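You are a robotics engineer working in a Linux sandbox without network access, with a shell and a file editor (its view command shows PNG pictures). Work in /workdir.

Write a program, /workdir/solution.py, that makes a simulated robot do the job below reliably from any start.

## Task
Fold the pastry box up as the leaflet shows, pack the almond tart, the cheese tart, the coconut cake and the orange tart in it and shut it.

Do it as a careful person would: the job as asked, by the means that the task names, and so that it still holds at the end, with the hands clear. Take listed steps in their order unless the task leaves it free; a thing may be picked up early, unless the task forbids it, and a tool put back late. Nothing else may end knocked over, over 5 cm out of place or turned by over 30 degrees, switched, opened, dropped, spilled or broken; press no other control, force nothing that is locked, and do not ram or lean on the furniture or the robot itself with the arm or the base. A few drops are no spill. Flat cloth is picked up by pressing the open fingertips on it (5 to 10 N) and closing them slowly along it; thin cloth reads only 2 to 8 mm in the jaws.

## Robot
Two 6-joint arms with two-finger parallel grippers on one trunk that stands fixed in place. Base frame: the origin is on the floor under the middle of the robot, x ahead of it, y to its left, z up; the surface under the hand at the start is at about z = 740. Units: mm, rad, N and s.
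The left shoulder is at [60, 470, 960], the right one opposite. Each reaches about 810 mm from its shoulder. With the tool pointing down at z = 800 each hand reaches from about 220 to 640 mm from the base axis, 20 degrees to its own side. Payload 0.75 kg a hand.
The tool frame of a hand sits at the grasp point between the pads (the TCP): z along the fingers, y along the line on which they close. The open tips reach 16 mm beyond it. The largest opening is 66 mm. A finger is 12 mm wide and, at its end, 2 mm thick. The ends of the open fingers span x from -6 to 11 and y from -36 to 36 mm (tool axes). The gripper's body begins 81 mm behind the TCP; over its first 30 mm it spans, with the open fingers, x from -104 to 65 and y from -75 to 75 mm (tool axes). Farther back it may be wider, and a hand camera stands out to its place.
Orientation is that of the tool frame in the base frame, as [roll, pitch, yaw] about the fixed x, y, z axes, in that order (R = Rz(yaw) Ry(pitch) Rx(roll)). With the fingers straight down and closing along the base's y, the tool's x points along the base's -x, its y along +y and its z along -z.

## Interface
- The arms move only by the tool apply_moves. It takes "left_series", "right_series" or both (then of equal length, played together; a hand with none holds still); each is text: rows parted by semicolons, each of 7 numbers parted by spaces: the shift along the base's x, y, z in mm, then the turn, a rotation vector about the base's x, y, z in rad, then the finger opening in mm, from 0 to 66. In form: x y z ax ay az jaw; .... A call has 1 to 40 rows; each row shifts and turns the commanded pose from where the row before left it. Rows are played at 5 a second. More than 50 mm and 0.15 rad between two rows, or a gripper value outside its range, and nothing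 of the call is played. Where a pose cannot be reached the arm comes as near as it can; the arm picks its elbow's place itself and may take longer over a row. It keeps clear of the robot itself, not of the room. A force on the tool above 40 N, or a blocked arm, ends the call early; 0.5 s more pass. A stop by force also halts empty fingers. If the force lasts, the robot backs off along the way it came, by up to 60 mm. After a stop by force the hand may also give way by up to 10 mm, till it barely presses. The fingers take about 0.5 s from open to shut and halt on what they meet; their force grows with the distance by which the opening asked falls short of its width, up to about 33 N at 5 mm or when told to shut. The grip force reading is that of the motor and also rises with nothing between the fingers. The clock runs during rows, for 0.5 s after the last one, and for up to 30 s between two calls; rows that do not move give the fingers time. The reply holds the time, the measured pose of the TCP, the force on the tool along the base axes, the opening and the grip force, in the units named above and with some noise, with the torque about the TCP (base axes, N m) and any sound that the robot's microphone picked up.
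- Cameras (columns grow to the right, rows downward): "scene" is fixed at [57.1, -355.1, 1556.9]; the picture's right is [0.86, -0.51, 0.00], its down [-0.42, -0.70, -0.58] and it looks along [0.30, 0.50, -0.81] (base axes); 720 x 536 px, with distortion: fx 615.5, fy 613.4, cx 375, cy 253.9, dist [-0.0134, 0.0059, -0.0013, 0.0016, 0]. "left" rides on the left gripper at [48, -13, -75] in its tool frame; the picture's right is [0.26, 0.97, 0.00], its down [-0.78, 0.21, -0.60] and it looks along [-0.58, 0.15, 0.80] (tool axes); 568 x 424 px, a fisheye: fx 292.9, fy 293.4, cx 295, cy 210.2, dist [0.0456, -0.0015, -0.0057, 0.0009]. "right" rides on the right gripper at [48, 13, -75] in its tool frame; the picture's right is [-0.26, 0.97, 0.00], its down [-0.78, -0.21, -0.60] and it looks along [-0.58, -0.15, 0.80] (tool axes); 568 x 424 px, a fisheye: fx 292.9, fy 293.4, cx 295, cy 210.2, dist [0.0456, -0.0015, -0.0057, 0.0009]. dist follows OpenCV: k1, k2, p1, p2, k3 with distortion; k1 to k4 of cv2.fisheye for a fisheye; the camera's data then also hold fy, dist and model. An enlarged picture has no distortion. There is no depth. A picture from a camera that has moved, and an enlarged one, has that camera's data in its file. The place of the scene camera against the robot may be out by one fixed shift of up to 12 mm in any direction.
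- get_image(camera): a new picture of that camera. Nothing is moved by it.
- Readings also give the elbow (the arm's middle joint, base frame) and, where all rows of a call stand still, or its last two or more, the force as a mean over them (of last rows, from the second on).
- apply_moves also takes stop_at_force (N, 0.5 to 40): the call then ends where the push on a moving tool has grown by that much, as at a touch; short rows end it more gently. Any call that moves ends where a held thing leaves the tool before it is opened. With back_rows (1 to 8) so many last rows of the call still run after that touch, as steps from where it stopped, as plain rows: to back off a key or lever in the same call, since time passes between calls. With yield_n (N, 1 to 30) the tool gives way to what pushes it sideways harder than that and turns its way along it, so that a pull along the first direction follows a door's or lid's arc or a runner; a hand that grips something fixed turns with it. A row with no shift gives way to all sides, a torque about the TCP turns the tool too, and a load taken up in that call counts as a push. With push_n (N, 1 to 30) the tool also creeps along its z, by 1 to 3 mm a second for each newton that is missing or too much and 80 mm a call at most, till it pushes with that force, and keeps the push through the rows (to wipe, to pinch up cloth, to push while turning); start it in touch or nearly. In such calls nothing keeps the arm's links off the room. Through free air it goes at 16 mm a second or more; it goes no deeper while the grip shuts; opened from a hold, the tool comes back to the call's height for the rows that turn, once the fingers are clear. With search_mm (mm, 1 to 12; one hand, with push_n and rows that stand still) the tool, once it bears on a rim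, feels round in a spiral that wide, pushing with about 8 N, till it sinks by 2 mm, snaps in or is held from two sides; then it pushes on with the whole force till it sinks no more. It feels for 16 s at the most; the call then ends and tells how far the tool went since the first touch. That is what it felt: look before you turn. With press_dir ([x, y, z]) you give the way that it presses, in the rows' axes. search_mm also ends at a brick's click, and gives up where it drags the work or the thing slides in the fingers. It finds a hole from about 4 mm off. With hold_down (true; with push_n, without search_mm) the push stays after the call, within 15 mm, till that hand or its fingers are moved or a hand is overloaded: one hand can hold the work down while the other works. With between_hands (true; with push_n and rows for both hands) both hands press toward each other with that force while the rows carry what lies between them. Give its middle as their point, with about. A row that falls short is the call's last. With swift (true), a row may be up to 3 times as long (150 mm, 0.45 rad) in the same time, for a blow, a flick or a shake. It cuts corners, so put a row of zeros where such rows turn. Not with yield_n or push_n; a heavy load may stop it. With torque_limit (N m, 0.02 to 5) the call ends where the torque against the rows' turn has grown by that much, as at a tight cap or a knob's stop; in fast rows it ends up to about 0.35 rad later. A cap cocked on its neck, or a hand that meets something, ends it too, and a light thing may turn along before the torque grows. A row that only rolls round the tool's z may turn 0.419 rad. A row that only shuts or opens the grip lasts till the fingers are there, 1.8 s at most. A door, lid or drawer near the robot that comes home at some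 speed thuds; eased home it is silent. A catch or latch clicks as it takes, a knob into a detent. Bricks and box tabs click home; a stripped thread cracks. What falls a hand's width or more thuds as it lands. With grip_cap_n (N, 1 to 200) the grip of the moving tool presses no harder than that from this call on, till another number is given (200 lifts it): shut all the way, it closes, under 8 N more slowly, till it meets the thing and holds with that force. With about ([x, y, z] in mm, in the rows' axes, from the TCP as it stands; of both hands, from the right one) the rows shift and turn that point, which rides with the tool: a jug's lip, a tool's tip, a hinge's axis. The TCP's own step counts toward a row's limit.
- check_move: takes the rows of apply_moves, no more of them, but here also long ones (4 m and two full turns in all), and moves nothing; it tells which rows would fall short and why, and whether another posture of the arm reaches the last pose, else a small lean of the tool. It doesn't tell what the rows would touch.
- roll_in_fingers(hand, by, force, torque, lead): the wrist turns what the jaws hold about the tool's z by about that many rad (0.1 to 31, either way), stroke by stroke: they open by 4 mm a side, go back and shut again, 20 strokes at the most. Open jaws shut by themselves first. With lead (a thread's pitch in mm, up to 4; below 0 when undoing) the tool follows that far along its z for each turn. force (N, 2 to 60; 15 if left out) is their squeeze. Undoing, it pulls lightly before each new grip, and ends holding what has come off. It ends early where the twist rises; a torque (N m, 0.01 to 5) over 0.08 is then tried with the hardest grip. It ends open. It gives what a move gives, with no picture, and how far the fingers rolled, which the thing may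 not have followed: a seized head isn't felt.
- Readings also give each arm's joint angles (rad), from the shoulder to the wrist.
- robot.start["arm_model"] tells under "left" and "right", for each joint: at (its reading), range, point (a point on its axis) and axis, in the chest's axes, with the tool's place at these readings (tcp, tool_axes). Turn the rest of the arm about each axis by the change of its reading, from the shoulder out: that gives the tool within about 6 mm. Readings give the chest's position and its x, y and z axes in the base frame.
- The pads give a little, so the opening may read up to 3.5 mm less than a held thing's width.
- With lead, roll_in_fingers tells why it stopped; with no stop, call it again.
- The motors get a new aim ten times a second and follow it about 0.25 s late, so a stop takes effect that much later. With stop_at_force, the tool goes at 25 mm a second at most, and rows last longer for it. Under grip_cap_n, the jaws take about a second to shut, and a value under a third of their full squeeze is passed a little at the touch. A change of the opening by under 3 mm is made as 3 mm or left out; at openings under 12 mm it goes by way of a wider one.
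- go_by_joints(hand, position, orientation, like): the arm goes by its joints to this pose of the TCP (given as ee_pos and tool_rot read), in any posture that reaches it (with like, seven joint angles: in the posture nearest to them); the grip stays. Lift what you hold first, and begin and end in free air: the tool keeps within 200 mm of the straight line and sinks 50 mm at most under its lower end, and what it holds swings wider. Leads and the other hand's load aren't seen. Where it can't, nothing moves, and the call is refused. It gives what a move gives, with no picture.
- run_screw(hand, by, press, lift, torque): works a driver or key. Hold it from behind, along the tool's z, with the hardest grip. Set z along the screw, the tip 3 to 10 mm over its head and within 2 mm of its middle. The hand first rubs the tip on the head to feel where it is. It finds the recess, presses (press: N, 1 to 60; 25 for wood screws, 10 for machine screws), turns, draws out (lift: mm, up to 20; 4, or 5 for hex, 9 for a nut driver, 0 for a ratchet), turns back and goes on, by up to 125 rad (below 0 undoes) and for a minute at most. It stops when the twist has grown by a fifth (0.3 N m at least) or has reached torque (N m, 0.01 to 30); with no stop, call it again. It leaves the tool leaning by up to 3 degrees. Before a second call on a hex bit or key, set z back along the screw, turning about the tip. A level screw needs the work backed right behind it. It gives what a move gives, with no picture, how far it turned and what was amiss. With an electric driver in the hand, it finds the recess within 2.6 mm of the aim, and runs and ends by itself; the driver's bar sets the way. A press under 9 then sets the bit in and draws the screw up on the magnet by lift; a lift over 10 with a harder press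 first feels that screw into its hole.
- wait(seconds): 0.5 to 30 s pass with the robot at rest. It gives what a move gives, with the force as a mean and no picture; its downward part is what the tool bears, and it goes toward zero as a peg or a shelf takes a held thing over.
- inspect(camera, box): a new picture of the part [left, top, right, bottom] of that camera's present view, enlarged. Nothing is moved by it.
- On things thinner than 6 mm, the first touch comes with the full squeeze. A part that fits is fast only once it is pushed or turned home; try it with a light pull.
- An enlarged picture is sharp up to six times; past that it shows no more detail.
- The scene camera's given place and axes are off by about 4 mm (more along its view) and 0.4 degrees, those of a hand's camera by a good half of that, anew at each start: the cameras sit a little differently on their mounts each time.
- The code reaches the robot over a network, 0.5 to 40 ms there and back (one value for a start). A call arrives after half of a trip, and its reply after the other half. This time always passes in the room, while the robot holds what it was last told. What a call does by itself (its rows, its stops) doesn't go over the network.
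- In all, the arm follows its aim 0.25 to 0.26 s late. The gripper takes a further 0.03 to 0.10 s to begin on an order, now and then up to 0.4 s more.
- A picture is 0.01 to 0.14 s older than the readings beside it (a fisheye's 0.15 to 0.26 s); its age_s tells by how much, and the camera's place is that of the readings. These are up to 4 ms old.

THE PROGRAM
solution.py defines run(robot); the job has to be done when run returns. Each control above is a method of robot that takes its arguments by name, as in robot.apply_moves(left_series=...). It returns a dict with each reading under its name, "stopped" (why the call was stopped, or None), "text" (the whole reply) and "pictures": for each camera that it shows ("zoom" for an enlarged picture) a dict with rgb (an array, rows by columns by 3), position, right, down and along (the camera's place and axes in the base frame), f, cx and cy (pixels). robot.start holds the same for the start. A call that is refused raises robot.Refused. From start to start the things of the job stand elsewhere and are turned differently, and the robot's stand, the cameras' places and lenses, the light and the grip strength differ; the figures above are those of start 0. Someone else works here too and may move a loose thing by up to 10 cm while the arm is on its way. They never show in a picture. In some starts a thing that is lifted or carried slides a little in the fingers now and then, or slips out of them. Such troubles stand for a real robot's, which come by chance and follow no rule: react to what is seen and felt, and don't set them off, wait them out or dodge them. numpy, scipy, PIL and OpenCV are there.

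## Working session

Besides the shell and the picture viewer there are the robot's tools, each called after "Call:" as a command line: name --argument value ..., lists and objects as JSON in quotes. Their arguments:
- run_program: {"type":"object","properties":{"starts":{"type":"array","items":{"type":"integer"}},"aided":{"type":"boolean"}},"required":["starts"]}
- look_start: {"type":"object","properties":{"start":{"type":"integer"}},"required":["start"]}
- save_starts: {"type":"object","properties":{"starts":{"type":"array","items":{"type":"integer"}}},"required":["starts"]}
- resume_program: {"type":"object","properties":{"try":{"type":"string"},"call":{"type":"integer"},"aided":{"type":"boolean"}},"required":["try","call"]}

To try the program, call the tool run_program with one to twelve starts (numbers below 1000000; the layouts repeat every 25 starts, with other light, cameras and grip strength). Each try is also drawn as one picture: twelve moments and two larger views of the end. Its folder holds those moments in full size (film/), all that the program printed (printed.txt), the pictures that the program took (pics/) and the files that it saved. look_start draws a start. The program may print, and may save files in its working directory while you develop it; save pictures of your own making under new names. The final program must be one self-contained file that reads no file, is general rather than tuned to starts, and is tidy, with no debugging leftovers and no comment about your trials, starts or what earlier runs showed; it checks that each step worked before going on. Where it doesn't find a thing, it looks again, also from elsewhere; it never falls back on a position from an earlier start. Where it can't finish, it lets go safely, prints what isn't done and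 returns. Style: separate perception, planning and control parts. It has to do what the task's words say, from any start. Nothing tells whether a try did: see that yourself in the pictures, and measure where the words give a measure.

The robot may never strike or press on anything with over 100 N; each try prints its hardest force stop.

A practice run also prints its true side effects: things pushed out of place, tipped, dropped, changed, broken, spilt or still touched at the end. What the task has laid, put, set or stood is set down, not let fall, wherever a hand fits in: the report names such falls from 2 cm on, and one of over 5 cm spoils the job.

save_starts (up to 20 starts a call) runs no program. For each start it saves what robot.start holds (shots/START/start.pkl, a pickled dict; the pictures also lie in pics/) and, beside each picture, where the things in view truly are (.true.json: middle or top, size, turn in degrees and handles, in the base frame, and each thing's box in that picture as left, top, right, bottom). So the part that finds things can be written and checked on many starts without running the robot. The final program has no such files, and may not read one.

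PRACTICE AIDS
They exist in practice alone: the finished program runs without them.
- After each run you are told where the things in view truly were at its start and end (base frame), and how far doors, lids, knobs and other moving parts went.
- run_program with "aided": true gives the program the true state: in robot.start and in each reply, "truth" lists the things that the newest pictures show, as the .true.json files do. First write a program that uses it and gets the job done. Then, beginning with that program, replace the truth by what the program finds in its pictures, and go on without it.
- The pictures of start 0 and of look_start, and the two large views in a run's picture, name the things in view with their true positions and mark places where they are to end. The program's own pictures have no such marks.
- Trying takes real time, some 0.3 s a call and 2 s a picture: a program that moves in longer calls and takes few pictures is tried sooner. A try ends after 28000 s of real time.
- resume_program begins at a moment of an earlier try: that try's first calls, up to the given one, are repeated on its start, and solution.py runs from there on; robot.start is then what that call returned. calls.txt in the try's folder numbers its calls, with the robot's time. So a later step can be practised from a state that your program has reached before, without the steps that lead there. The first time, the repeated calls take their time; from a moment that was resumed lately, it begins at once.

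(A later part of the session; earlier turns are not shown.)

```bash
cd /workdir; cat src/f2_job.py
```

```text
# ---------------------------------------------------------------------------
# The job
# ---------------------------------------------------------------------------

CREASE_TIME = 11
PASTRY_GRIP = 3.5


class Job(Worker):

    def expect(self, name, low, high=180):
        if not low <= self.box.angles[name] <= high:
            raise Failed(f"the {name} stands at {self.box.angles[name]:.0f} degrees")

    def prise(self, name, point):
        """Raise a flat panel by the friction of a fingertip on its edge; it stays a little raised."""
        above, near, down, *arc, away = prising(self.box, name, point)
        toward_holder = unit((self.right.tip - down)[:3, 3] * (1, 1, 0))
        force = 7.5 * unit(toward_holder - np.sign(point[1]) * self.box.frame[:3, 1])
        self.travel("left", above, then=[near])
        self.rig.move("left", [down], 40)
        self.rig.move("left", [self.left.bearing(arc[0], force - 3 * EZ)], 40)
        self.rig.move("left", [self.left.bearing(tip, force) for tip in arc[1:]], 200)
        self.rig.move("left", [away])

    def raise_ear(self, wall):
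        ear = f"left {wall} ear"
        if self.box.angles[ear] < 14:
            self.prise(ear, (92 * END[wall], EAR_EDGE))
            self.look({ear: (0, 70)}, {ear: 25})
        self.expect(ear, 14)

    def take_ear(self, grip):
        self.travel("left", drawn_back(grip, 55), 56)
        self.rig.move("left", [grip], 100)
        self.rig.move("left", [25, 15, 8, 3], 100)
        self.pinch()

    def bring_blank(self):
        """Slide the flat blank to where there is room to fold it."""
        with self.held_down():
            self.raise_ear("back")
            _, grip, _, there = carrying(self.box, BACK_WALL_PLACE)
            self.take_ear(grip)
        self.box = self.box.at(*BACK_WALL_PLACE)
        self.rig.move("left", [there], 90)
        self.rig.move("left", [15, 35, 56, drawn_back(there, 55)])
        self.look()

    def raise_wall(self, wall):
        """Take a wall by its left ear and fold it up."""
        ear = f"left {wall} ear"
        with self.held_down():
            self.raise_ear(wall)
            self.take_ear(wall_grip(self.box, wall))
        way = [wall_grip(self.box, wall, *angles) for angles in ((20, 48), (45, 35), (70, 15), (90, 0), (115, -8), (134, -12))]
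        self.rig.move("left", way)
        self.rig.wait(5)
        self.rig.move("left", [way[-2], way[-3], wall_grip(self.box, wall, 78, 3)])
        if wall == "front":
            self.box = self.box.at(*LEFT_SIDE_PLACE)
        rest = wall_grip(self.box, wall, 78, 3)
        self.rig.move("left", [rest, 30, drawn_back(rest, 70)], 100)
        self.look({wall: (0, 100), ear: (-21, 45)}, {wall: 70, ear: 3, "lid": self.box.angles["lid"] or 2, f"right {wall} ear": -1})
        self.expect(wall, 50)

    def bring_forward(self):
        """Slide the box away from the robot by its back ear, to make room before its front wall."""
        angles = self.box.angles["back"], self.box.angles["left back ear"]
        grip = wall_grip(self.box, "back", *angles)
        self.travel("left", drawn_back(grip, 55), 30)
        self.rig.move("left", [grip], 100)
        self.pinch()
        self.box = self.box.at(*FRONT_WALL_PLACE)
        there = wall_grip(self.box, "back", *angles)
        self.rig.move("left", [there, 30, drawn_back(there, 55)], 80)
        self.look({"left back ear": (-30, 30)})

    def square_wall(self, wall):
        """Press a raised wall so far over that it springs back to square."""
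        start = self.box.angles[wall] - 20
        first = wall_push(self.box, wall, start)
        aside = self.box.frame[:3, :3] @ (vec(25, 200, 15) if wall == "back" else vec(0, 0, 35))
        with self.held_down():
            self.travel("left", shifted(first, aside), 0, then=[first])
            self.rig.move("left", [wall_push(self.box, wall, angle) for angle in np.linspace(start, 142, 7)[1:]], 90)
            for angle in range(150, 167, 3):
                self.rig.move("left", [wall_push(self.box, wall, angle)], 40)
                self.rig.wait(1)
                reached = min(np.arange(120, 165, 0.5), key=lambda a: abs(wall_push(self.box, wall, a) - self.left.tip)[2, 3])
                note(self, "reached", reached)
                if reached > 153.5 or np.linalg.norm(self.left.force) > 27:
                    break
            self.rig.wait(CREASE_TIME - 2)
            self.rig.move("left", [wall_push(self.box, wall, angle) for angle in (135, 120, 105)], 80)
            self.rig.move("left", [wall_push(self.box, wall, angle) for angle in (90, 72)], 25)
            self.rig.move("left", [first, shifted(first, aside)], 200)
        ears = {f"{side} {wall} ear": (-30, 30) for side in SIGN}
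        self.look({wall: (60, 100), **ears, **({"lid": (-6, 30)} if wall == "back" else {})}, {wall: 87})
        self.expect(wall, 83)

    def fold_back_ear(self, side):
        ear = f"{side} back ear"
        start = self.box.angles[ear] - 22
        way = [ear_push(self.box, side, angle) for angle in np.linspace(start, 146, 9)]
        self.travel("left", drawn_back(way[0], 70), 0, then=way[:1])
        for part in (way[1:4], way[4:6], way[6:8], way[8:]):
            self.rig.move("left", part, 100)
            self.rig.correct("left", SIDEWAYS_JOINTS)
        self.rig.wait(CREASE_TIME)
        clear = ear_push(self.box, side, 65)
        self.rig.move("left", [ear_push(self.box, side, 120), ear_push(self.box, side, 92), clear, drawn_back(clear, 80)])
        self.box = self.box.folded({ear: 90})

    def fold_front_ear(self, side):
        ear = f"{side} front ear"
        way = [ear_grip(self.box, side, angle) for angle in np.linspace(self.box.angles[ear], 152, 9)]
        self.travel("left", drawn_back(way[0], 55), 30)
        self.rig.move("left", [way[0]], 100)
        self.pinch()
        self.rig.move("left", way[1:])
        self.rig.wait(CREASE_TIME)
        rest = ear_grip(self.box, side, 91)
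        self.rig.move("left", [ear_grip(self.box, side, 130), ear_grip(self.box, side, 110), rest, 22, drawn_back(rest, 60)])
        self.box = self.box.folded({ear: 90})

    def fold_ears(self, side):
        with self.held_down(by_front=side == "right"):
            self.fold_back_ear(side)
            self.fold_front_ear(side)
        self.look({f"{side} {wall} ear": (0, 120) for wall in END})

    def balance_lid(self):
        """Set the lid a little forward, so that its weight no longer pulls the back wall over."""
        lean = 88 - self.box.angles["back"] - self.box.angles["lid"]
        if lean > 4.5:
            start = lid_push(self.box, -2 * lean - 12)
            aside = 100 * self.box.frame[:3, 1]
            self.travel("left", shifted(start, aside), 0, then=[start])
            way = [lid_push(self.box, angle) for angle in (0, 10, min(2 + 2.3 * lean, 24), 8, -8)]
            self.rig.move("left", [*way, shifted(way[-1], aside)], 100)

    def curl_side(self, side):
        """Take a side by its free edge, which rises as the box is tipped back, and break its three creases in.

        Of the two that lie close together, a push makes the first give and a pull the second.
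        Only if they then share the fold do the tabs both clear the floor and reach their slots.
        """
        def grip(*angles):
            return side_grip(self.box, side, *angles)

        self.travel("left", under_side(self.box, side, -22, 30), then=[under_side(self.box, side, -16, 6)])
        self.rig.move("right", [self.right.joints_for(front_grip(self.box)), front_grip(self.box, 8.5)], 80)
        self.rig.move("left", [under_side(self.box, side, 4, 5), under_side(self.box, side, 16, 9)], 50)
        self.press_down(front_grip(self.box))
        self.follow_holder()
        self.rig.move("left", [grip(30, 22)], 60)
        self.rig.move("left", [50, 35, 20, 10, 3])
        self.pinch()
        outward = side_frame(self.box, side)[:3, 1]
        for outer, curl, pull in ((31, 24, -7), (33, 48, -7), (34, 76, -6), (20, 88, 4), (12, 108, 5), (32, 80, 0), (56, 58, 0)):
            self.rig.move("left", [self.left.bearing(grip(outer, curl), pull * unit(outward + np.tan(rad(outer)) * EZ))])
            self.follow_holder()
        rest = grip(24, 56)
        self.rig.move("left", [rest, 30, drawn_back(rest, 50)])
        self.box = self.box.folded(side_angles(side, 24, 56))

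    def roll_side(self, side):
        """Roll a side up, over its ears and down until its tabs meet the floor."""
        self.follow_holder()
        first, jaw = rolling(self.box, side, 22, 50, 14)
        self.travel("left", shifted(first, 35 * side_frame(self.box, side)[:3, 1]), jaw, then=[first])
        for part in (((34, 60), (47, 66), (60, 72)), ((74, 80), (85, 90)), ((88, 104), (88, 120)), ((88, 140), (89, 160))):
            self.rig.move("left", [rolling(self.box, side, *angles) for angles in part], 60)
            self.rig.correct("left", SIDEWAYS_JOINTS)
            self.follow_holder()

    def lock_side(self, side):
        """Pinch a rolled side and ease the grip, so that its tabs click into the floor; then press it home."""
        clicks, height = self.rig.clicks, self.left.tip[2, 3] - TABLE
        for lift in (2, 6, 10):
            self.rig.move("left", [(over_wall(self.box, side, height + lift), 0), 0, 0], 30)
            if self.left.opening < 12:
                break
        for drop, grip in ((1, 5), (4, 3), (7, 3)):
            self.rig.move("left", [over_wall(self.box, side, height - drop), 0], 20, grip)
            if self.rig.clicks > clicks:
                break
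        self.rig.move("left", [20, 40, over_wall(self.box, side, RIM + 25)])
        if self.rig.clicks == clicks:
            raise Failed(f"the tabs of the {side} side have not clicked")
        self.box = self.box.folded({**side_angles(side, 90, 180), **{f"{side} {wall} ear": 90 for wall in END}})
        self.follow_holder()
        ridge = over_wall(self.box, side, RIM) @ pose((0, -2, 0))
        self.rig.move("left", [(shifted(ridge, 10 * EZ), 0)])
        self.rig.settle("left")
        self.rig.move("left", [ridge, self.left.bearing(ridge, -12 * EZ)], 30)
        self.rig.move("left", [shifted(ridge, 50 * EZ)])

    def fold_side(self, side):
        with self.held_down(by_front=True):
            if side == "left":
                self.balance_lid()
            self.curl_side(side)
            self.roll_side(side)
            self.lock_side(side)
        self.look()

    def slide_box(self, side, places, spot=None):
        """Take the box by a finished side and slide it through some places."""
        self.take("left", over_wall(self.box, side, 30, spot), 44)
        marks = [self.box.place, *places]
        way = [self.box.at(*place) for a, b in zip(marks, marks[1:]) for place in np.linspace(a, b, 2 + int(abs(a[2] - b[2]) / 15))[1:]]
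        self.rig.move("left", [over_wall(box, side, 31, spot) for box in way], 100)
        self.box = way[-1]
        self.let_go("left")

    def turn_round(self):
        """Turn the box, so that its other side comes to the left hand."""
        self.slide_box("left", [RIGHT_SIDE_PLACE - vec(0, 0, 360)])
        self.box = self.box.at(*RIGHT_SIDE_PLACE)
        self.look()

    def take(self, hand, grip, jaw=50):
        self.travel(hand, drawn_back(grip, 60), jaw)
        self.rig.move(hand, [grip], 100)
        self.rig.settle(hand, within=3)
        self.pinch(hand)

    def let_go(self, hand):
        self.rig.move(hand, [30, drawn_back(self.rig.arms[hand].aim, 70)])

    def fold_wing(self, hand):
        """Fold the wing that is nearer to a hand, while the other hand has the lid."""
        side = OTHER[hand]
        self.take(hand, wing_grip(self.box, side, self.box.angles[f"{side} wing"]))
        self.rig.move(hand, [wing_grip(self.box, side, angle) for angle in (26, 52, 22)])
        self.let_go(hand)
        self.box = self.box.folded({f"{side} wing": 22})
        first, jaw = wing_push(self.box, side, -20)
        self.rig.move(hand, [(drawn_back(first, 65), jaw), first])
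        for part in ((20, 50, 80, 110), (130, 149)):
            self.rig.move(hand, [wing_push(self.box, side, angle) for angle in part], 80)
            self.rig.settle(hand, within=2)
        self.rig.wait(CREASE_TIME)
        self.rig.move(hand, [wing_push(self.box, side, angle) for angle in (125, 95, 60)])
        self.rig.move(hand, [drawn_back(self.rig.arms[hand].aim, 70)])
        self.box = self.box.folded({f"{side} wing": 90})

    def fold_lid_flaps(self):
        """Fold the wings and the tuck, and leave the lid leaning back."""
        self.take("right", tuck_grip(self.box, "left"))
        self.fold_wing("left")
        self.let_go("right")
        self.take("left", tuck_grip(self.box, "right"))
        self.fold_wing("right")
        way = [tuck_grip(self.box.folded({"lid": lid, "tuck": tuck}), "right")
               for lid, tuck in ((-10, 25), (-22, 60), (-34, 100), (-26, 80), (-18, 58))]
        with self.held_down(by_front=True):
            self.rig.move("left", way[:3], 100)
            self.rig.wait(CREASE_TIME)
            self.rig.move("left", way[3:], 100)
            self.let_go("left")
            self.box = self.box.folded({"lid": -18, "tuck": 58})
        self.look({"lid": (-45, 15), "tuck": (0, 100), "left wing": (0, 120), "right wing": (0, 120)}, gazes=lid_gazes)

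    def survey(self, count):
        """Find this many pastries outside the box."""
        found = []
        for target in TRAY_TARGETS:
            view = self.view_from("right", table_gaze(target))
            for top in find_pastries(view, target, 260):
                if not self.box.contains(top) and all(np.linalg.norm(top - other) > 40 for other in found):
                    found.append(top)
            if len(found) >= count:
                return found
        raise Failed("a pastry is not to be seen")

    def bring_to_tray(self):
        self.pastries = self.survey(len(SPOTS))
        middle = np.mean(self.pastries, 0)
        place = packing_place(find_tray(self.view_from("right", table_gaze(middle)), middle), self.pastries)
        self.slide_box("right", [(335, 205, place[2]), place], (32, 0))
        self.travel("left", PARKED["left"])
        self.look(gazes=packing_gazes)

    def pick_up(self, top, tilt):
        """Look at a pastry from close by, and lift it with a light grip."""
        for _ in range(3):
            seen = find_pastries(self.view_from("right", picking(self.box, top, tilt)[0]), top, 30)
            if not seen:
                raise Failed("a pastry is no longer where it was")
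            top, moved = seen[0], np.linalg.norm(seen[0] - top)
            note(self, "pastry", top, moved, {k[:3]: t["centre"] for k, t in self.rig.robot.T.items() if "tart" in k or "cake" in k})
            if moved < 12:
                break
        above, grip = picking(self.box, top, tilt)
        self.rig.move("right", [drawn_back(grip, 22)], 100)
        self.rig.settle("right", within=1.5)
        self.rig.move("right", [grip], 50)
        self.rig.settle("right", within=1.5)
        self.rig.move("right", [0, 0], grip=PASTRY_GRIP)
        self.rig.move("right", [shifted(grip, 25 * EZ), shifted(above, 30 * EZ)], 80, PASTRY_GRIP, carrying=True)

    def stop_box(self, hand, wall):
        stop = backstop(self.box, wall)
        self.travel(hand, drawn_back(stop, 70), then=[drawn_back(stop, 15)])
        self.rig.settle(hand, within=2)
        self.rig.move(hand, [stop], 40)

    def bring_lid_over(self):
        self.stop_box("right", "front")
        way = [lid_press(self.box, angle) for angle in np.linspace(self.box.angles["lid"] - 12, 58, 7)]
        self.travel("left", drawn_back(way[0], 50), 0, then=way[:1])
        self.rig.move("left", way[1:], 60)
        self.rig.wait(CREASE_TIME)
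        snap(self, (0, 0, 80), 150)
        self.rig.move("left", way[-2:1:-1], 80)
        self.box = self.box.folded({"lid": 38})
        self.rig.move("right", [drawn_back(self.right.aim, 70)])

    def shut(self):
        """Steer the tuck inside the front wall, and press the lid home."""
        self.stop_box("left", "back")
        first, jaw = tucking(self.box, self.box.angles["lid"], self.box.angles["tuck"])
        self.travel("right", shifted(first, 60 * EZ), jaw, then=[shifted(first, 15 * EZ)])
        self.rig.settle("right", within=2)
        self.rig.move("right", [first], 50)
        for part in (((48, 80), (53, 100)), ((60, 116),), ((70, 112),)):
            self.rig.move("right", [tucking(self.box, *angles) for angles in part], 50)
            self.rig.settle("right", within=2)
            snap(self, (0, 0, 80), 150)
        self.rig.move("right", [(pressing_home(self.box, angle), JAW_MAX) for angle in (72, 82, 92)], 40)
        self.rig.settle("right", within=2)
        self.rig.wait(CREASE_TIME)
        self.rig.move("right", [shifted(self.right.aim, 70 * EZ)], 60)
        self.rig.move("left", [drawn_back(self.left.aim, 70)])
        self.box = self.box.folded({"lid": 90, "tuck": 90})

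    def steps(self):
        return [
            ("finding the flat box", self.calibrate),
            ("bringing the blank into reach", self.bring_blank),
            ("raising the back wall", lambda: self.raise_wall("back")),
            ("squaring the back wall", lambda: self.square_wall("back")),
            ("making room for the front wall", self.bring_forward),
            ("raising the front wall", lambda: self.raise_wall("front")),
            ("squaring the front wall", lambda: self.square_wall("front")),
            ("folding the left ears", lambda: self.fold_ears("left")),
            ("folding the left side", lambda: self.fold_side("left")),
            ("turning the box round", self.turn_round),
            ("folding the right ears", lambda: self.fold_ears("right")),
            ("folding the right side", lambda: self.fold_side("right")),
            ("folding the wings and the tuck", self.fold_lid_flaps),
            ("bringing the box to the tray", self.bring_to_tray),
        ]
```

```bash
cd /workdir; cat src/c1_views.py src/c2_find_box.py src/c3_find_pastries.py
```

```text
# ---------------------------------------------------------------------------
# Perception: pictures and the edges in them
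# ---------------------------------------------------------------------------

EDGE_WAYS = 12


def nudge(values):
    return pose(values[:3], turn(values[3:]))


class View:
    """One picture: its lens, its place as read and as it truly is (frame), and its edges."""

    def __init__(self, picture, camera, joints=None):
        self.camera, self.joints = camera, joints
        self.read = pose(picture["position"], np.column_stack([picture[k] for k in ("right", "down", "along")]))
        self.frame = self.read
        self.focal = vec(picture["f"], picture.get("fy") or picture["f"])
        self.centre = vec(picture["cx"], picture["cy"])
        self.fisheye, self.bend = picture.get("model") == "fisheye", picture.get("dist")
        self.rgb = cv2.GaussianBlur(np.asarray(picture["rgb"], np.float32), (0, 0), 0.7)
        light = self.rgb.mean(2)
        warmth = (self.rgb[..., 0] - self.rgb[..., 2]) / (light + 40)
        self.shade = np.dstack([np.log(light + 25), 1.5 * cv2.GaussianBlur(warmth, (0, 0), 0.8)])
        dark = (light < 0.36 * min(np.percentile(light, 75), 190)).astype(np.uint8)
        self.blind = cv2.dilate(cv2.erode(dark, np.ones((7, 7))), np.ones((15, 15)))
        self.blind[:4] = self.blind[-4:] = self.blind[:, :4] = self.blind[:, -4:] = 1
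        self.maps = {}

    def project(self, points):
        x, y, z = np.moveaxis(carry(inverse(self.frame), points), -1, 0)
        if self.fisheye:
            out = np.hypot(x, y) + 1e-9
            angle = np.minimum(np.arctan2(out, z), 1.5)
            scale = angle * np.polyval([*self.bend[::-1], 1], angle * angle) / out
            x, y = x * scale, y * scale
        else:
            x, y = x / np.maximum(z, 1), y / np.maximum(z, 1)
            if self.bend is not None:
                k1, k2, p1, p2, k3 = self.bend
                rr = np.minimum(x * x + y * y, 2)
                scale = 1 + rr * (k1 + rr * (k2 + rr * k3)) + 2 * p1 * y + 2 * p2 * x
                x, y = x * scale + p2 * rr, y * scale + p1 * rr
        return np.stack([x, y], -1) * self.focal + self.centre

    def cells(self, pixels):
        height, width = self.blind.shape
        return (np.clip(pixels[..., 1] + 0.5, 0, height - 1).astype(int),
                np.clip(pixels[..., 0] + 0.5, 0, width - 1).astype(int))

    def scale(self, point):
        """Pixels for each millimetre at a point."""
        return self.focal[0] / np.linalg.norm(point - self.frame[:3, 3], axis=-1)

    def edge_map(self, spread):
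        """For each direction of an edge, how surely one runs within `spread` pixels of each pixel."""
        spread = int(round(spread))
        if spread not in self.maps:
            du, dv = (cv2.Scharr(self.shade, -1, *way) / 32 for way in ((1, 0), (0, 1)))
            total = (du * du + dv * dv).sum(2) + 1e-9
            strength = total / (total + 0.015 ** 2)
            disc = cv2.getStructuringElement(cv2.MORPH_ELLIPSE, (2 * spread + 1,) * 2)
            layers = []
            for way in np.arange(EDGE_WAYS) * np.pi / EDGE_WAYS:
                across = ((dv * np.float32(np.cos(way)) - du * np.float32(np.sin(way))) ** 2).sum(2) / total
                layer = cv2.dilate(cv2.GaussianBlur(strength * across ** 8, (0, 0), 1), disc)
                layers.append(cv2.GaussianBlur(layer, (0, 0), 0.3 + 0.6 * spread))
            self.maps[spread] = np.array(layers) - np.mean(layers, 0)
        return self.maps[spread]

    def support(self, points, tangents, spread):
        """How surely the picture shows an edge at each of these points, and whether it shows the point at all."""
        pixels = self.project(points)
        du, dv = np.moveaxis(self.project(points + tangents) - pixels, -1, 0)
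        way = np.rint(np.arctan2(dv, du) / np.pi * EDGE_WAYS).astype(int) % EDGE_WAYS
        rows, columns = self.cells(pixels)
        shown = self.blind[rows, columns] == 0
        return self.edge_map(spread)[way, rows, columns] * shown, shown


class Edges:
    """Points along the edges of the panels, in the flat blank."""

    def __init__(self, panel, crease, points, tangents):
        self.panel, self.crease, self.points, self.tangents = panel, crease, points, tangents

    def part(self, keep):
        return Edges(self.panel[keep], self.crease[keep], self.points[keep], self.tangents[keep])

    def placed(self, box):
        frames = box.stacked_frames()[self.panel]
        return (np.einsum("nij,nj->ni", frames[:, :3, :3], self.points) + frames[:, :3, 3],
                np.einsum("nij,nj->ni", frames[:, :3, :3], self.tangents))


def make_edges(step=4.0):
    rows = []
    for index, (name, panel) in enumerate(PANELS.items()):
        joined = [other for other in NAMES[1:] if name in (other, PANELS[other].parent)]
        for a, b in zip(panel.outline, np.roll(panel.outline, -1, 0)):
            length, tangent = np.linalg.norm(b - a), vec(*unit(b - a), 0)
            crease = [NAMES.index(other) for other in joined if abs(tangent @ PANELS[other].axis) > 0.999
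                      and abs(np.cross(tangent, vec(*a, 0) - PANELS[other].pivot)[2]) < 0.1]
            for along in np.linspace(2.5, length - 2.5, int((length - 4) / step) + 1) if length > 8 else ():
                rows.append((index, crease[0] if crease else 0, vec(*a, CARD / 2) + tangent * along, tangent))
    edges = Edges(*map(np.array, zip(*rows)))
    x, y, _ = np.abs(edges.points.T)
    return edges.part((y < SIDE_EDGE - 1) | (np.abs(x - TAB_X) > 16))


EDGES = make_edges()


def edges_in_sight(view, box, panels=NAMES):
    """The edges of these panels that no other panel hides from a view."""
    bent = np.abs([box.angles[name] for name in NAMES]) > 30
    edges = EDGES.part(((EDGES.crease == 0) | bent[EDGES.crease]) & np.isin(NAMES, panels)[EDGES.panel])
    backs = np.linalg.inv(box.stacked_frames())
    eyes = (backs @ view.frame[:, 3])[:, :3]
    sight = unit(eyes[edges.panel] - edges.points)
    rim_shows = (np.cross(edges.tangents, EZ) * sight).sum(1) > 0
    edges.points[:, 2] += np.sign(sight[:, 2]) * np.where(rim_shows & (edges.crease == 0), 0.25, 0.5) * CARD
    points = edges.placed(box)[0]
    rays = view.frame[:3, 3] - points
    clear = np.abs((edges.tangents * sight).sum(1)) < 0.95
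    for height in (TABLE + 40, STAND_TOP):
        clear &= points[:, 0] + rays[:, 0] * np.maximum(height - points[:, 2], 0) / np.maximum(rays[:, 2], 1) > STAND_X + 8
    for index, (back, eye) in enumerate(zip(backs, eyes)):
        local = carry(back, points)
        depth = local[:, 2] - CARD / 2
        share = depth / (local[:, 2] - eye[2] + 1e-9)
        hit = local + share[:, None] * (eye - local)
        clear &= (edges.panel == index) | (share < 1e-4) | (share > 1) | (PANELS[NAMES[index]].outside(hit) > 0.5)
    return edges.part(clear)


class Match:
    """The box's edges, each paired with the strongest edge of a picture within reach (in pixels) across it."""

    def __init__(self, view, box, reach, panels=NAMES):
        edges = edges_in_sight(view, box, panels)
        edges = edges.part(view.blind[view.cells(view.project(edges.placed(box)[0]))] == 0)
        points, tangents = edges.placed(box)
        pixels = view.project(points)
        along = unit(view.project(points + tangents) - pixels + 1e-9)
        across = along[:, ::-1] * (1, -1)
        step = max(0.2, reach / 25)
        offsets = np.arange(-reach - 3, reach + 3, step)
        line = pixels[:, None] + across[:, None] * offsets[:, None]
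        strength = np.zeros(line.shape[:2])
        if len(line):
            profile = np.mean([cv2.remap(view.shade, np.float32(line + k * along[:, None]), None, cv2.INTER_LINEAR,
                                         borderMode=cv2.BORDER_REPLICATE) for k in (-1.5, 0, 1.5)], 0)
            slope = ndimage.gaussian_filter1d(profile, max(0.6 / step, 1), axis=1, order=1) / step
            strength = np.linalg.norm(slope, axis=2) * (view.blind[view.cells(line)] == 0)
        peak = (strength >= np.roll(strength, 1, 1)) & (strength > np.roll(strength, -1, 1)) & (strength > 0.01)
        merit = peak * np.minimum(strength, 0.08) * np.maximum(0, 1 - 0.6 * (offsets / reach) ** 2)
        merit[:, np.abs(offsets) > reach] = 0
        found = merit.max(1) > 0
        self.view, self.expected, self.edges, self.across = view, edges.panel, edges.part(found), across[found]
        self.pixels = line[np.arange(len(line)), merit.argmax(1)][found]

    def misses(self, box):
        return ((self.view.project(self.edges.placed(box)[0]) - self.pixels) * self.across).sum(1)


def solve(misses, start, prior, spread, tolerance, rounds=4):
    """The values that make the misses small, outliers aside, and lie near the prior, by the measure of spread."""
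    values = np.array(start, float)
    for _ in range(rounds):
        now = misses(values) / tolerance
        slopes = np.array([misses(values + step) / tolerance - now for step in np.diag(spread) * 1e-4]) / 1e-4
        weighted = slopes / (1 + now * now) ** 1.5
        normal = weighted @ slopes.T + 4 * np.eye(len(values))
        values -= spread * np.linalg.solve(normal, weighted @ now + 4 * (values - prior) / spread)
    return values
# ---------------------------------------------------------------------------
# Perception: the box, and the calibration that its flat blank gives
# ---------------------------------------------------------------------------

def likely_places(views, box, shift, swing, count=4, step=7.0):
    """The places within a shift (mm) and a swing (degrees) of the box's where the pictures most look like it."""
    shifts = np.arange(-shift, shift + 1, step)
    grid = np.stack(np.meshgrid(shifts, shifts, [0], indexing="ij"), -1)
    swings = np.arange(-swing, swing + 1, 2.5)
    scores = np.zeros((len(swings), len(shifts), len(shifts)))
    middle = box.frame[:3, 3]
    for view in views:
        points, tangents = edges_in_sight(view, box).placed(box)
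        some = slice(None, None, 1 + len(points) // 110)
        for score, angle in zip(scores, swings):
            motion = hinge(middle, EZ, angle)
            score += view.support(carry(motion, points[some]) + grid, tangents[some] @ motion[:3, :3].T,
                                  0.6 * step * view.scale(middle))[0].mean(2)
    peaks = np.argwhere(scores == ndimage.maximum_filter(scores, 5))
    peaks = peaks[np.argsort(-scores[tuple(peaks.T)])[:count]]
    return [box.at(box.x + shifts[i], box.y + shifts[j], box.heading + swings[k]) for k, i, j in peaks]


def fit_view(view, box, shift, swing):
    """Place a view by the flat blank alone. Tells whether it shows the blank."""
    given, middle = view.frame, pose(box.frame[:3, 3])
    spread, best = vec(30, 30, 20, 0.07, 0.07, 0.1), (0, given)
    for place in likely_places([view], box, shift, swing, step=10.0):
        start, values = box.frame @ inverse(place.frame) @ given, np.zeros(6)

        def misses(values):
            view.frame = middle @ nudge(values) @ inverse(middle) @ start
            return match.misses(box)

        view.frame = start
        for reach in (16, 12, 8, 5, 3, 2.5):
            match = Match(view, box, reach)
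            values = solve(misses, values, 0, spread, reach / 4, rounds=3)
            hits = np.sum(np.abs(misses(values)) < 1)
        if hits > max(best[0], 110, 0.5 * len(match.expected)):
            best = hits, view.frame
        if hits > max(200, 0.65 * len(match.expected)):
            break
    hits, view.frame = best
    return hits > 0


def fit_mount(views):
    """How far a hand's camera sits from its given place, by the outline of the open fingertips in its pictures."""
    points, tangents = [], []
    for s in (-1, 1):
        for depth in np.arange(2, 24, 1.5):
            points += [(6.5 + 0.22 * depth, s * (35.1 + 0.39 * depth), -0.4 - depth),
                       (-3.1 - 0.21 * depth, s * 33, -0.4 - depth), (0.26 * depth - 1.6, s * 33, -0.4)]
            tangents += [(-0.22 * s, -0.39, s), (-0.21 * s, 0, -s), (-s, 0, 0)]
    points, tangents = np.array(points), np.array(tangents)
    light = np.percentile([view.rgb.mean(2) for view in views], 70, axis=0).astype(np.float32)
    given = np.mean([inverse(forward(view.camera, view.joints)) @ view.read for view in views], 0)
    view, shift = copy.copy(views[0]), np.zeros(3)

    def pixels(shift, points=points):
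        view.frame = given @ pose(shift)
        return view.project(points)

    for reach in (22, 16, 10, 6, 4, 3):
        across = unit(pixels(shift, points + 0.1 * tangents) - pixels(shift))[:, ::-1] * (1, -1)
        line = pixels(shift)[:, None] + across[:, None] * np.arange(-reach, reach, 0.1)[:, None]
        profile = cv2.remap(light, np.float32(line), None, cv2.INTER_LINEAR)
        found = line[np.arange(len(line)), ndimage.gaussian_filter1d(profile, 6, axis=1, order=1).argmin(1)]
        shift = solve(lambda shift: ((pixels(shift) - found) * across).sum(1), shift, 0, np.full(3, 3.0), reach / 3)
    return shift


class Calibration:
    """How the joints differ from their motors' readings, and the hands' cameras from their given places."""

    SPREAD = np.concatenate([rad([1.2, 1.2, 1.2, 3, 1.5, 3])] * 2 + [vec(0.4, 0.4, 0.4, *rad([0.25] * 3))] * 2)

    def __init__(self, values):
        rows = np.reshape(values, (4, 6))
        self.offsets, self.mounts = dict(zip(HANDS, rows)), dict(zip(HANDS, rows[2:]))

    def place(self, view):
        true = forward(view.camera, view.joints + self.offsets[view.camera])
        view.frame = true @ inverse(forward(view.camera, view.joints)) @ view.read @ nudge(self.mounts[view.camera])
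        return view


def calibrate(views, box):
    """The calibration and the blank's place that agree with views placed by the blank, and how well each agrees."""
    seen = [inverse(view.frame) @ box.frame for view in views]
    corners = vec((0, 150, 0), (0, -150, 0), (200, 0, 0), (-100, 0, 0))
    mounts = [(*fit_mount([view for view in views if view.camera == hand]), 0, 0, 0) for hand in HANDS]

    def apply(values):
        calibration = Calibration(values[4:])
        for view in views:
            calibration.place(view)
        return box.at(*values[:3])

    def corner_misses(values):
        goal = carry(apply(values).frame, corners)
        return np.ravel([carry(view.frame @ local, corners) - goal for view, local in zip(views, seen)])

    def edge_misses(values):
        blank, bloom = apply(values), values[3]
        return np.concatenate([match.misses(blank) for match in matches]) + bloom

    values = prior = np.concatenate([(box.x, box.y, box.heading), np.zeros(13), *mounts])
    spread = np.concatenate([(50, 50, 20, 0.3), Calibration.SPREAD])
    for tolerance in (20, 8, 3):
        values = solve(corner_misses, values, prior, spread * tolerance, tolerance)
    for reach in (5, 3, 2.5):
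        matches = [Match(view, apply(values), reach) for view in views]
        values = solve(edge_misses, values, prior, spread / 2, 1.0, rounds=3)
    blank = apply(values)
    return Calibration(values[4:]), blank, np.array([agreement([match], blank) for match in matches])


def agreement(matches, box):
    """The share of the box's edges in sight that the pictures bear out."""
    hits = sum(np.sum(np.abs(match.misses(box)) < 1.5) for match in matches)
    return hits / max(sum(len(match.expected) for match in matches), 100)


def likely_angle(views, box, name, low, high):
    """The angle of one crease at which the pictures most look like the box."""
    panels = [other for other in NAMES if name in (other, PANELS[other].parent)] + [name.replace("outer", "inner")]
    angles = np.arange(low, high + 1, 3.0)
    scores = -0.01 * np.abs(angles - box.angles[name])
    for index, angle in enumerate(angles):
        trial = box.folded({name: angle})
        for view in views:
            support, shown = view.support(*edges_in_sight(view, trial, panels).placed(trial), 2)
            scores[index] += np.sum(support - 0.15 * shown)
    return angles[scores.argmax()]


def refine(views, box, reaches):
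    """The box with its place and its creases fitted to the edges nearby, and how well it agrees."""
    bent = [name for name in NAMES if box.angles[name] and not box.fast(name)]
    values = prior = vec(box.x, box.y, box.heading, *(box.angles[name] for name in bent))
    spread = vec(20, 20, 10, *[4] * len(bent))

    def built(values):
        return box.at(*values[:3]).folded(dict(zip(bent, values[3:])))

    def misses(values):
        trial = built(values)
        return np.concatenate([match.misses(trial) for match in matches])

    for reach in reaches:
        matches = [Match(view, built(values), reach) for view in views]
        values = solve(misses, values, prior, spread, reach / 3, rounds=2)
    return built(values), agreement(matches, built(values))


def follow_box(views, box, unsure):
    """The box as the views show it now, and how well it agrees; unsure gives the range of creases just moved."""
    def fitted(trial):
        trial = trial.at(*refine(views, trial, (9, 6, 4))[0].place)
        for name, (low, high) in unsure.items():
            trial = trial.folded({name: likely_angle(views, trial, name, low, high)})
        return refine(views, trial, (8, 5, 3, 3))

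    fits = [fitted(likely_places(views, box, 20, 7.5, 1, 5.0)[0])]
    if fits[0][1] < 0.6:
        fits += [fitted(place) for place in likely_places(views, box, 126, 35, 3)]
    return max(fits, key=lambda fit: fit[1])
# ---------------------------------------------------------------------------
# Perception: the pastries, which are golden discs when seen from above
# ---------------------------------------------------------------------------

PASTRY_RADIUS, PASTRY_TOP, TRAY_SIZE = 26.0, TABLE + 24, vec(200, 220, 10)
SPOKES = np.array([level(angle) for angle in range(0, 360, 10)])


def goldenness(view, points):
    """How golden the picture is at these points; not a number where it doesn't show them."""
    _, green, blue = np.moveaxis(view.rgb, -1, 0)
    pixels = view.project(points)
    values = ndimage.map_coordinates(np.log((green + 25) / (blue + 25)), np.moveaxis(pixels, -1, 0)[::-1], order=1)
    return np.where(view.blind[view.cells(pixels)], np.nan, values)


def fit_rim(view, centre):
    """The middle of the golden disc about a point, its radius, and the share of its rim that shows."""
    radii = PASTRY_RADIUS + np.arange(-7, 7, 0.2)
    for _ in range(2):
        profile = goldenness(view, centre + SPOKES[:, None] * radii[:, None])
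        drop = np.nan_to_num(-ndimage.gaussian_filter1d(np.minimum(profile, profile[:, -1:] + 0.28), 4, axis=1, order=1))
        rim = (centre + SPOKES * radii[drop.argmax(1), None])[drop.max(1) > 0.003, :2]

        def misses(values):
            return np.linalg.norm(rim - values[:2], axis=1) - values[2]

        values = prior = vec(*centre[:2], PASTRY_RADIUS)
        for tolerance in (3, 1):
            values = solve(misses, values, prior, vec(10, 10, 2), tolerance)
        centre = vec(*values[:2], centre[2])
    return centre, values[2], np.sum(np.abs(misses(values)) < 1.5) / len(SPOKES)


def find_pastries(view, around, reach):
    """The middles of the tops of the pastries that stand within reach of a point."""
    grid = level_grid(around, reach + 32, 2.0) + EZ * PASTRY_TOP
    gold = goldenness(view, grid)
    inner, outer = (np.array([np.roll(gold, np.rint(-spoke[:2] * radius / 2).astype(int), (0, 1)) for spoke in SPOKES[::2]])
                    for radius in (PASTRY_RADIUS - 3.5, PASTRY_RADIUS + 4.5))
    score = np.percentile(np.nan_to_num(inner - outer), 25, axis=0)[16:-16, 16:-16]
    peaks = (score == ndimage.maximum_filter(score, 31)) & (score > 0.06)
    fits = [fit_rim(view, centre) for centre in grid[16:-16, 16:-16][peaks]]
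    return [centre for centre, _, shown in fits if shown > 0.55]


def find_tray(view, around):
    """Points along the rim of the tray that lies about a point."""
    corners = vec((1, 1, 0), (1, -1, 0), (-1, -1, 0), (-1, 1, 0)) * TRAY_SIZE / 2
    rim = np.linspace(corners, np.roll(corners, -1, 0), 12, endpoint=False).reshape(-1, 3)
    tangents = np.tile(unit(np.roll(corners, -1, 0) - corners), (12, 1))
    middles = level_grid(around, 45, 5.0).reshape(-1, 1, 3) + EZ * (TABLE + TRAY_SIZE[2])
    turns = [turn(EZ * rad(angle)).T for angle in range(0, 180, 3)]
    scores = np.array([view.support(middles + rim @ axes, tangents @ axes, 2)[0].mean(1) for axes in turns])
    angle, place = np.unravel_index(scores.argmax(), scores.shape)
    return middles[place] + rim @ turns[angle]
```

```bash
cd /workdir; cat dev/harness.py dev/dry.py dev/clear.py dev/lay.py tools/sub.py tools/last.sh; cat runs/062_start3/solution.py; cat solution.py; cat /tmp/t5.py; ls runs/064_start3 runs/064_start3/film
```

```text
"""dev harness: loads src/*.py into one namespace, wraps robot for logging, truth and checkpoints"""
import glob,pickle,os,sys,time,copy,traceback
for _f in sorted(glob.glob((os.environ.get('SRC') or '/workdir/src')+'/*.py')): exec(compile(open(_f).read(),_f,'exec'),globals())
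np.set_printoptions(precision=1,suppress=True,linewidth=200)
SHORT={'front wall':'F','back wall':'B','lid':'lid','tuck flap':'tuck','left front ear':'LF','right front ear':'RF','left back ear':'LB','right back ear':'RB','left outer wall':'Lo','left wall top':'Lt','left inner wall':'Li','right outer wall':'Ro','right wall top':'Rt','right inner wall':'Ri','left lid wing':'Lw','right lid wing':'Rw'}
LONG={'F':'front','B':'back','lid':'lid','tuck':'tuck','LF':'left front ear','RF':'right front ear','LB':'left back ear','RB':'right back ear','Lo':'left outer','Lt':'left top','Li':'left inner','Ro':'right outer','Rt':'right top','Ri':'right inner','Lw':'left wing','Rw':'right wing'}
Arm.command_known=True; Arm.grip=200; Rig.clicks=0
DEV={'verbose':0,'job':None,'shown':{}}
class Spy:
    def __init__(s,robot,n=0):
        s.r=robot; s.start=robot.start; s.Refused=robot.Refused; s.n=n; s.T={}; s.fresh=set(); s.note(robot.start)
    def note(s,r):
        if 'truth' in r:
            s.fresh=set()
            for t in r['truth']: k=t['name'].replace('pastry box ',''); k=SHORT.get(k,k); s.T[k]=t; s.fresh.add(k)
    def __getattr__(s,name):
        if name.startswith('__'): raise AttributeError(name)
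        def f(**kw):
            r=getattr(s.r,name)(**kw); s.n+=1; s.note(r); s.last=r
            if name in('apply_moves','go_by_joints','wait'):
                extra=[l[:170] for l in r['text'].split('\n') if not l.startswith(('time','left_','right_','chest','stop','left joints','right joints')) or re.search('click|thud|sound|heard',l)]
                if r['stopped'] or extra: print('  call',s.n,'NOTE',str(r['stopped'])[:90],extra)
            return r
        return f
    def changes(s):
        b=s.T.get('pastry box')
        if not b: return ''
        now={'box':(*[int(x) for x in b['centre']],int(b['yaw']+90),int(b['tilt'])),**{k:s.T[k]['now'] for k in LONG if k in s.T}}; old=DEV['shown']
        ch={k:v for k,v in now.items() if np.abs(np.subtract(v,old.get(k,0))).max()>1.2}; old.update(ch)
        return ' '.join('%s=%s'%(k,str(v).replace(' ','')) for k,v in ch.items())
def note(job,*a): print('   ',job.rig.robot.n,*a)
def state(rig,hand,tag=''):
    a=rig.arms[hand]; B=DEV['job'].box.frame; f=lambda v: ' '.join('%.0f'%x for x in v)
    print(' ',rig.robot.n,tag+hand[0],'[%s] e[%s] F%.0f j%.1f'%(f(carry(inverse(B),a.tip[:3,3])),f(B[:3,:3].T@(a.tip-a.aim)[:3,3]),np.linalg.norm(a.force),a.opening),rig.robot.changes())
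def wrapm(cls,name,after):
    old=getattr(cls,name)
    def f(self,*a,**k):
        r=old(self,*a,**k); after(self,r,*a,**k); return r
    setattr(cls,name,f)
def _moved(rig,r,hand,*a,**k):
    if DEV['verbose'] and sys._getframe(2).f_code.co_name not in('travel','held_down'): state(rig,hand)
wrapm(Rig,'move',_moved)
wrapm(Rig,'wait',lambda rig,r,s: DEV['verbose'] and s>.6 and state(rig,'left','wait '))
_follow=follow_box
def follow_box(views,box,unsure):
    t=time.time(); b,a=_follow(views,box,unsure); job=DEV['job']
    if job and '/runs/' in os.getcwd():
        s=job.rig.robot; T=s.T; tb=T.get('pastry box')
        print(' ',s.n,'LOOK %.2f'%a,vec(*b.place),vec(*tb['centre'][:2],tb['yaw']+90) if tb else '',' '.join('%s=%.0f%s'%(k,b.angles[n],'(%.0f)'%T[k]['now'] if k in T and abs(T[k]['now']-b.angles[n])>1.5 else '') for k,n in LONG.items() if abs(b.angles[n])>1.5 or k in T and abs(T[k]['now'])>2),'%.1fs'%(time.time()-t))
        vs=[copy.copy(v) for v in views]
        for v in vs: v.maps={}; v.rgb=v.rgb.astype(np.uint8); v.shade=v.shade.astype(np.float16)
        pickle.dump((vs,box,unsure,b,dict(T)),open('look_%03d.pkl'%s.n,'wb'))
    return b,a
def loadlook(f):
    vs,*r=pickle.load(open(f,'rb'))
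    for v in vs: v.shade=v.shade.astype(np.float32); v.rgb=v.rgb.astype(np.float32)
    return (vs,*r)
def snap(job,X=(0,0,40),half=150):
    p=job.scene; c=np.array([p['right'],p['down'],p['along']])@(carry(job.box.frame,X)-p['position']); u,v=p['f']*c[0]/c[2]+p['cx'],p['f']*c[1]/c[2]+p['cy']; h=half*p['f']/c[2]
    job.rig.robot.inspect(camera='scene',box=[int(x) for x in (max(0,u-h*4/3),max(0,v-h),min(719,u+h*4/3),min(535,v+h))])
def checkpoint(job,name):
    r=job.rig.robot; job.rig.robot=None; pickle.dump((job,r.n,r.T),open('ck_%s.pkl'%name,'wb')); job.rig.robot=r; print('== ck',name,'call',r.n,'t',job.rig.time)
def restore(robot,run,name):
    job,n,T=pickle.load(open(glob.glob('/workdir/runs/%s*/ck_%s.pkl'%(run,name))[0],'rb')); s=Spy(robot,n); s.T={**T,**s.T}
    job.rig.robot=s; DEV['job']=job; return job
def guarded(f):
    def run(robot):
        try: f(robot)
        except Exception: print(''.join(l for l in traceback.format_exc().splitlines(True) if '^^' not in l and 'harness.py' not in l and 'r=old' not in l)[-700:])
        print(' '*3000)
    return run
def drive(robot,run=None,first=0,last=99,verbose=1):
    """run steps first..last-1, from checkpoint `first` of a run"""
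    if run: job=restore(robot,run,first)
    else: job=DEV['job']=Job(Spy(robot)); job.scene={k:v for k,v in robot.start['pictures']['scene'].items() if k!='rgb'}
    for i,(name,step) in list(enumerate(job.steps()))[first:last]:
        DEV['verbose']=verbose and i>=verbose; print('##',i,name); step(); checkpoint(job,i+1)
    DEV['verbose']=1
    return job
sys.path.insert(0,'/workdir/tools')
def overlay(view,box,k=1):
    v=cv2.resize(view.rgb[:,:,::-1].astype(np.uint8),None,fx=k,fy=k).copy()
    for a in view.project(edges_in_sight(view,box).placed(box)[0]):
        if np.abs(a).max()<3000: cv2.circle(v,tuple(np.rint((a+.5)*k-.5).astype(int).tolist()),1,(255,0,0) if view.blind[view.cells(a)] else (0,0,255),-1)
    return v
"""kinematic dry run: dry.py [-v] [first step] layouts..."""
from clear import *
import harness as H
LAY=[(307,180,0),(311,190,37),(382,119,27),(356,138,15),(392,252,34),(391,218,27),(324,266,0),(371,314,-32),(317,289,18),(392,125,28),(317,126,20),(394,248,11),(370,218,23),(298,160,-5),(307,248,-31),(331,312,-3),(320,123,7),(325,208,-16),(337,141,-26),(340,333,-27),(355,163,15),(354,265,-25),(344,112,-22),(303,73,-10),(327,240,31)]
V={'on':False}
class DryRig(Rig):
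    def __init__(s):
        s.arms={h:Arm(h) for h in HANDS}; s.time=0; s.clicks=0; s.robot=s; s.n=0
        for h,a in s.arms.items(): a.goal=a.read=PARKED[h]; a.force=np.zeros(3)
    def reset(s,*a): pass
    def wait(s,t): s.time+=t
    def move(s,hand,steps,speed=150,grip=200,**k):
        a=s.arms[hand]; sm=a.sample(steps,speed); s.time+=len(sm)/5+.5; s.n+=1; s.clicks+=1
        qs=np.array([q for q,j in sm]); who=sys._getframe(1).f_code.co_name
        st=min(stand_gaps(arm_points(hand,q,j)).min() for q,j in sm); warn=''
        if st<12: warn+=' STAND %.0f'%st
        if not all(within_range(q,.075) for q in qs): warn+=' NEARLIMIT'
        if np.abs(qs[:,4]).min()<rad(10): warn+=' SINGULAR'
        o=s.arms[OTHER[hand]]; from scipy.spatial import cKDTree; T=cKDTree(arm_points(o.hand,o.goal,o.jaw)); d=min(T.query(arm_points(hand,q,j))[0].min() for q,j in sm)
        if d<(45 if V['on'] else 12): warn+=' ARMS %.0f'%d
        if V['on']:
            c=min(clearance(hand,q,j,s.job.box) for q,j in sm)[1]
            print('  ',who,hand[0],len(sm),deg(qs[-1]).round().astype(int),c[:90],warn)
        elif warn: print('  ',who,hand[0],deg(qs[-1]).round().astype(int),warn)
        a.goal=a.read=sm[-1][0]; a.jaw=sm[-1][1]; a.opening=max(a.jaw,2)
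class DryJob(Job):
    def __init__(s,lay):
        s.rig=DryRig(); s.rig.job=s; s.left,s.right=s.rig.arms.values(); s.box=Box(*lay)
    def view_from(s,hand,tip): s.travel(hand,tip); s.rig.time+=.5
H.follow_box=lambda views,box,unsure:(box,1)
H.note=lambda *a:None
if __name__=='__main__':
    a=sys.argv[1:]; first=int(a[0]); 
    for l in [int(x) for x in a[1:]] or range(25):
        job=DryJob(LAY[l]); print('layout',l)
        try:
            for i,(name,step) in list(enumerate(job.steps()))[1:(2 if first<0 else 99)]:
                V['on']=0<first<=i
                if V['on']: print('##',i,name,'t=%.0f'%job.rig.time)
                step()
        except Failed as e: print('FAILED',name,e,[f.name for f in traceback.extract_tb(e.__traceback__)][2:])
    print('t',job.rig.time)
"""offline clearance checks"""
from harness import *
OBST=NAMES+['table','stand']; NF=2*len(FINGER)
def clearance(hand,q,jaw,box,skip=(),limit=10):
    g=gaps(arm_points(hand,q,jaw),box); out=[]
    for n,row in zip(OBST,g):
        if n not in skip: out.append((row[:NF].min(),'f/'+n))
        i=NF+row[NF:].argmin(); b=HAND_BODY[hand]
        k='fore' if i-NF>=len(b) else 'd405' if b[i-NF,0]<-40 else 'cube' if b[i-NF,0]>25 and b[i-NF,2]>-110 else 'rail' if b[i-NF,2]>=-113 else 'body'
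        out.append((row[i],k+'/'+n))
    out.sort(); return out[0][0],' '.join('%s %.0f'%(n,d) for d,n in out if d<limit)
def check(hand,items,skip=(),limit=10,q=None,quiet=False):
    worst=99
    for tag,tip,jaw,box in items:
        try: q=backward(hand,tip,q)
        except Unreachable:
            if not quiet: print(tag,'unreachable')
            worst=-99; continue
        d,s=clearance(hand,q,jaw,box,skip,limit); ok=within_range(q,0.1); worst=min(worst,d if ok else -50)
        if not quiet: print(tag,deg(q).round().astype(int),'' if ok else 'LIMIT',s)
    return worst
def optimise(hand,stages,make,grid,skip=(),cap=15,bend=14,w=0.03):
    """stages: list of args; make(stage,params)->(tip,jaw,box) or None; DP over params"""
    import itertools
    P=list(itertools.product(*grid)); layers=[]
    for st in stages:
        L=[]
        for p in P:
            m=make(st,p)
            if m is None: continue
            try: q=backward(hand,m[0])
            except Unreachable: continue
            if not within_range(q,.15) or q[4]<rad(bend): continue
            d,s=clearance(hand,q,m[1],m[2],skip,cap)
            if d>-1: L.append((p,q,min(d,cap),s))
        if not L: print('none at',st); return
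        layers.append(L)
    cost=np.array([(cap-l[2])**2/10 for l in layers[0]]); back=[]
    for A,B in zip(layers,layers[1:]):
        qa,qb=deg([l[1] for l in A]),deg([l[1] for l in B]); c=cost[:,None]+w*((qa[:,None]-qb)**2).sum(2)/20
        back.append(c.argmin(0)); cost=c.min(0)+np.array([(cap-l[2])**2/10 for l in B])
    i=cost.argmin(); idx=[i]
    for b in back[::-1]: i=b[i]; idx.append(i)
    for st,L,i in zip(stages,layers,idx[::-1]): print(st,L[i][0],deg(L[i][1]).round().astype(int),L[i][3])
"""true layouts: tray, pastries per layout"""
from harness import *
import json
PN=['almond tart','cheese tart','coconut cake','orange tart']
def layout(n):
    T={}
    for f in glob.glob('/workdir/shots/%d/pics/*.true.json'%n):
        for t in json.load(open(f))['things']: T[t['name']]=t
    return T
def tray_corners(T):
    P=np.array([T[k]['centre'] for k in PN]); c=P.mean(0); a,b=unit(P[1]-P[0]),unit(P[2]-P[0])
    return np.array([c+i*100*a+j*110*b for i,j in((1,1),(1,-1),(-1,-1),(-1,1))])
if __name__=='__main__':
    for n in range(25):
        T=layout(n); C=tray_corners(T); o=np.argsort(-C[:,1]); print(n,C.mean(0)[:2].round(),C[o[0],:2].round(),C[o[1],:2].round(),[k for k in T if not k.startswith('pastry box') and k not in PN])
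"""helpers for editing src: rep(file, old, new), fn(file, name, new_source)"""
import re,glob
def path(f): return glob.glob('/workdir/src/%s*.py'%f)[0] if '/' not in f else '/workdir/'+f
def rep(f,a,b):
    p=path(f); s=open(p).read(); assert s.count(a)==1,(f,a,s.count(a)); open(p,'w').write(s.replace(a,b))
def fn(f,src,name=None,before=None):
    """replace (or add) the def/class that src defines; empty src with name deletes"""
    p=path(f); L=open(p).read().split('\n'); src=src.strip('\n')
    name=name or re.search(r'(?:def|class) (\w+)',src).group(1)
    find=lambda n:[i for i,l in enumerate(L) if re.match(r'\s*(def|class) %s\b'%n,l) and (not src or len(l)-len(l.lstrip())==len(src)-len(src.lstrip()))]
    gap=['']*(1 if src.startswith(' ') else 2); hit=find(name)
    if not hit:
        if before:
            i=find(before)[0]; i-=L[i-1].strip().startswith('@'); L[i:i]=src.split('\n')+gap
        else:
            while L and not L[-1]: L.pop()
            L+=gap+src.split('\n')+['']
    else:
        i=hit[0]; ind=len(L[i])-len(L[i].lstrip()); j=i+1
        while j<len(L) and (not L[j].strip() or len(L[j])-len(L[j].lstrip())>ind): j+=1
        if src:
            while not L[j-1].strip(): j-=1
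        i-=L[i-1].strip().startswith('@'); L[i:j]=src.split('\n') if src else []
    open(p,'w').write('\n'.join(L))
#!/bin/bash
# usage: last.sh [glob] [cols] [scale]  -> prints log of the newest run, montage to /tmp/m1.png
R=${RUN:-$(ls -d /workdir/runs/* | tail -1)}; echo $R; cut -c1-230 $R/printed.txt | grep -v '^ *$'
F=$(ls $R/pics/*${1:-zoom}*.png 2>/dev/null | grep -v /000_); [ -n "$F" ] && python3 /workdir/tools/montage.py /tmp/m1.png ${2:-3} ${3:-0.6} $F; true
import sys; sys.path.insert(0,'/workdir/dev')
from harness import *
def tarts(job): print('     ',{k[:3]:(carry(inverse(job.box.frame),t['centre']).round().tolist(),t.get('tilt')) for k,t in job.rig.robot.T.items() if ('tart' in k or 'cake' in k) and k in job.rig.robot.fresh})
@guarded
def run(robot):
    job=drive(robot,'061',13); rig=job.rig
    P=sorted(job.pastries,key=lambda p:-np.linalg.norm(p-SHOULDER['right']))
    for top,(spot,tilt) in zip(P,SPOTS):
        job.pick_up(top,tilt)
        above,over,down=placing(job.box,spot,tilt)
        rig.move('right',[job.right.joints_for(shifted(drawn_back(above,40),-70*job.box.frame[:3,0]))],150,PASTRY_GRIP,True)
        v=job.calibration.place(rig.picture('right')); follow_box([v],job.box,{})
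        rig.move('right',[above],100,PASTRY_GRIP,True); rig.settle('right',PASTRY_GRIP,1.5)
        v=job.calibration.place(rig.picture('right')); follow_box([v],job.box,{}); tarts(job)
        rig.move('right',[over,down],60,PASTRY_GRIP,True); tarts(job)
        rig.move('right',[job.right.opening+6],60,PASTRY_GRIP)
        rig.move('right',[over,above,shifted(drawn_back(above,40),-70*job.box.frame[:3,0])],100); tarts(job)
    job.look(gazes=packing_gazes)
    checkpoint(job,15)
import sys; sys.path.insert(0,'/workdir/dev')
from harness import *
@guarded
def run(robot):
    job=restore(robot,'062',15); DEV['verbose']=1
    job.bring_lid_over(); checkpoint(job,"a"); job.shut(); job.rig.wait(20)
    job.travel('left',PARKED['left'])
    job.look({'lid':(-30,96)},{'lid':90},gazes=packing_gazes); job.rig.wait(30); snap(job); checkpoint(job,16)
from dry import *
A={"front":90,"back":90,"lid":-14,"tuck":56,"left wing":90,"right wing":90,**{f"{s} {w} ear":90 for s in SIGN for w in END},**side_angles("left",90,180),**side_angles("right",90,180)}
H.snap=lambda *a:None
j=DryJob((326,74,89)); j.box=j.box.folded(A); V['on']=True; j.bring_lid_over(); j.shut()
b=j.box.folded(A)
check('left',[(a,lid_press(b,a),0,b.folded({'lid':max(a,-14)})) for a in (-26,-14,0,20,40,58)])
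check('right',[(a,backstop(b,'front'),66,b.folded({'lid':a})) for a in (20,40,58,66)],limit=25)
runs/064_start3:
calls.txt
ck_16.pkl
ck_a.pkl
film
film.png
look_552.pkl
pics
printed.txt
solution.py

runs/064_start3/film:
00_955s.png
01_955s.png
02_1005s.png
03_1005s.png
04_1005s.png
05_1005s.png
06_1059s.png
07_1059s.png
08_1059s.png
09_1059s.png
10_1091s.png
11_1091s.png
```

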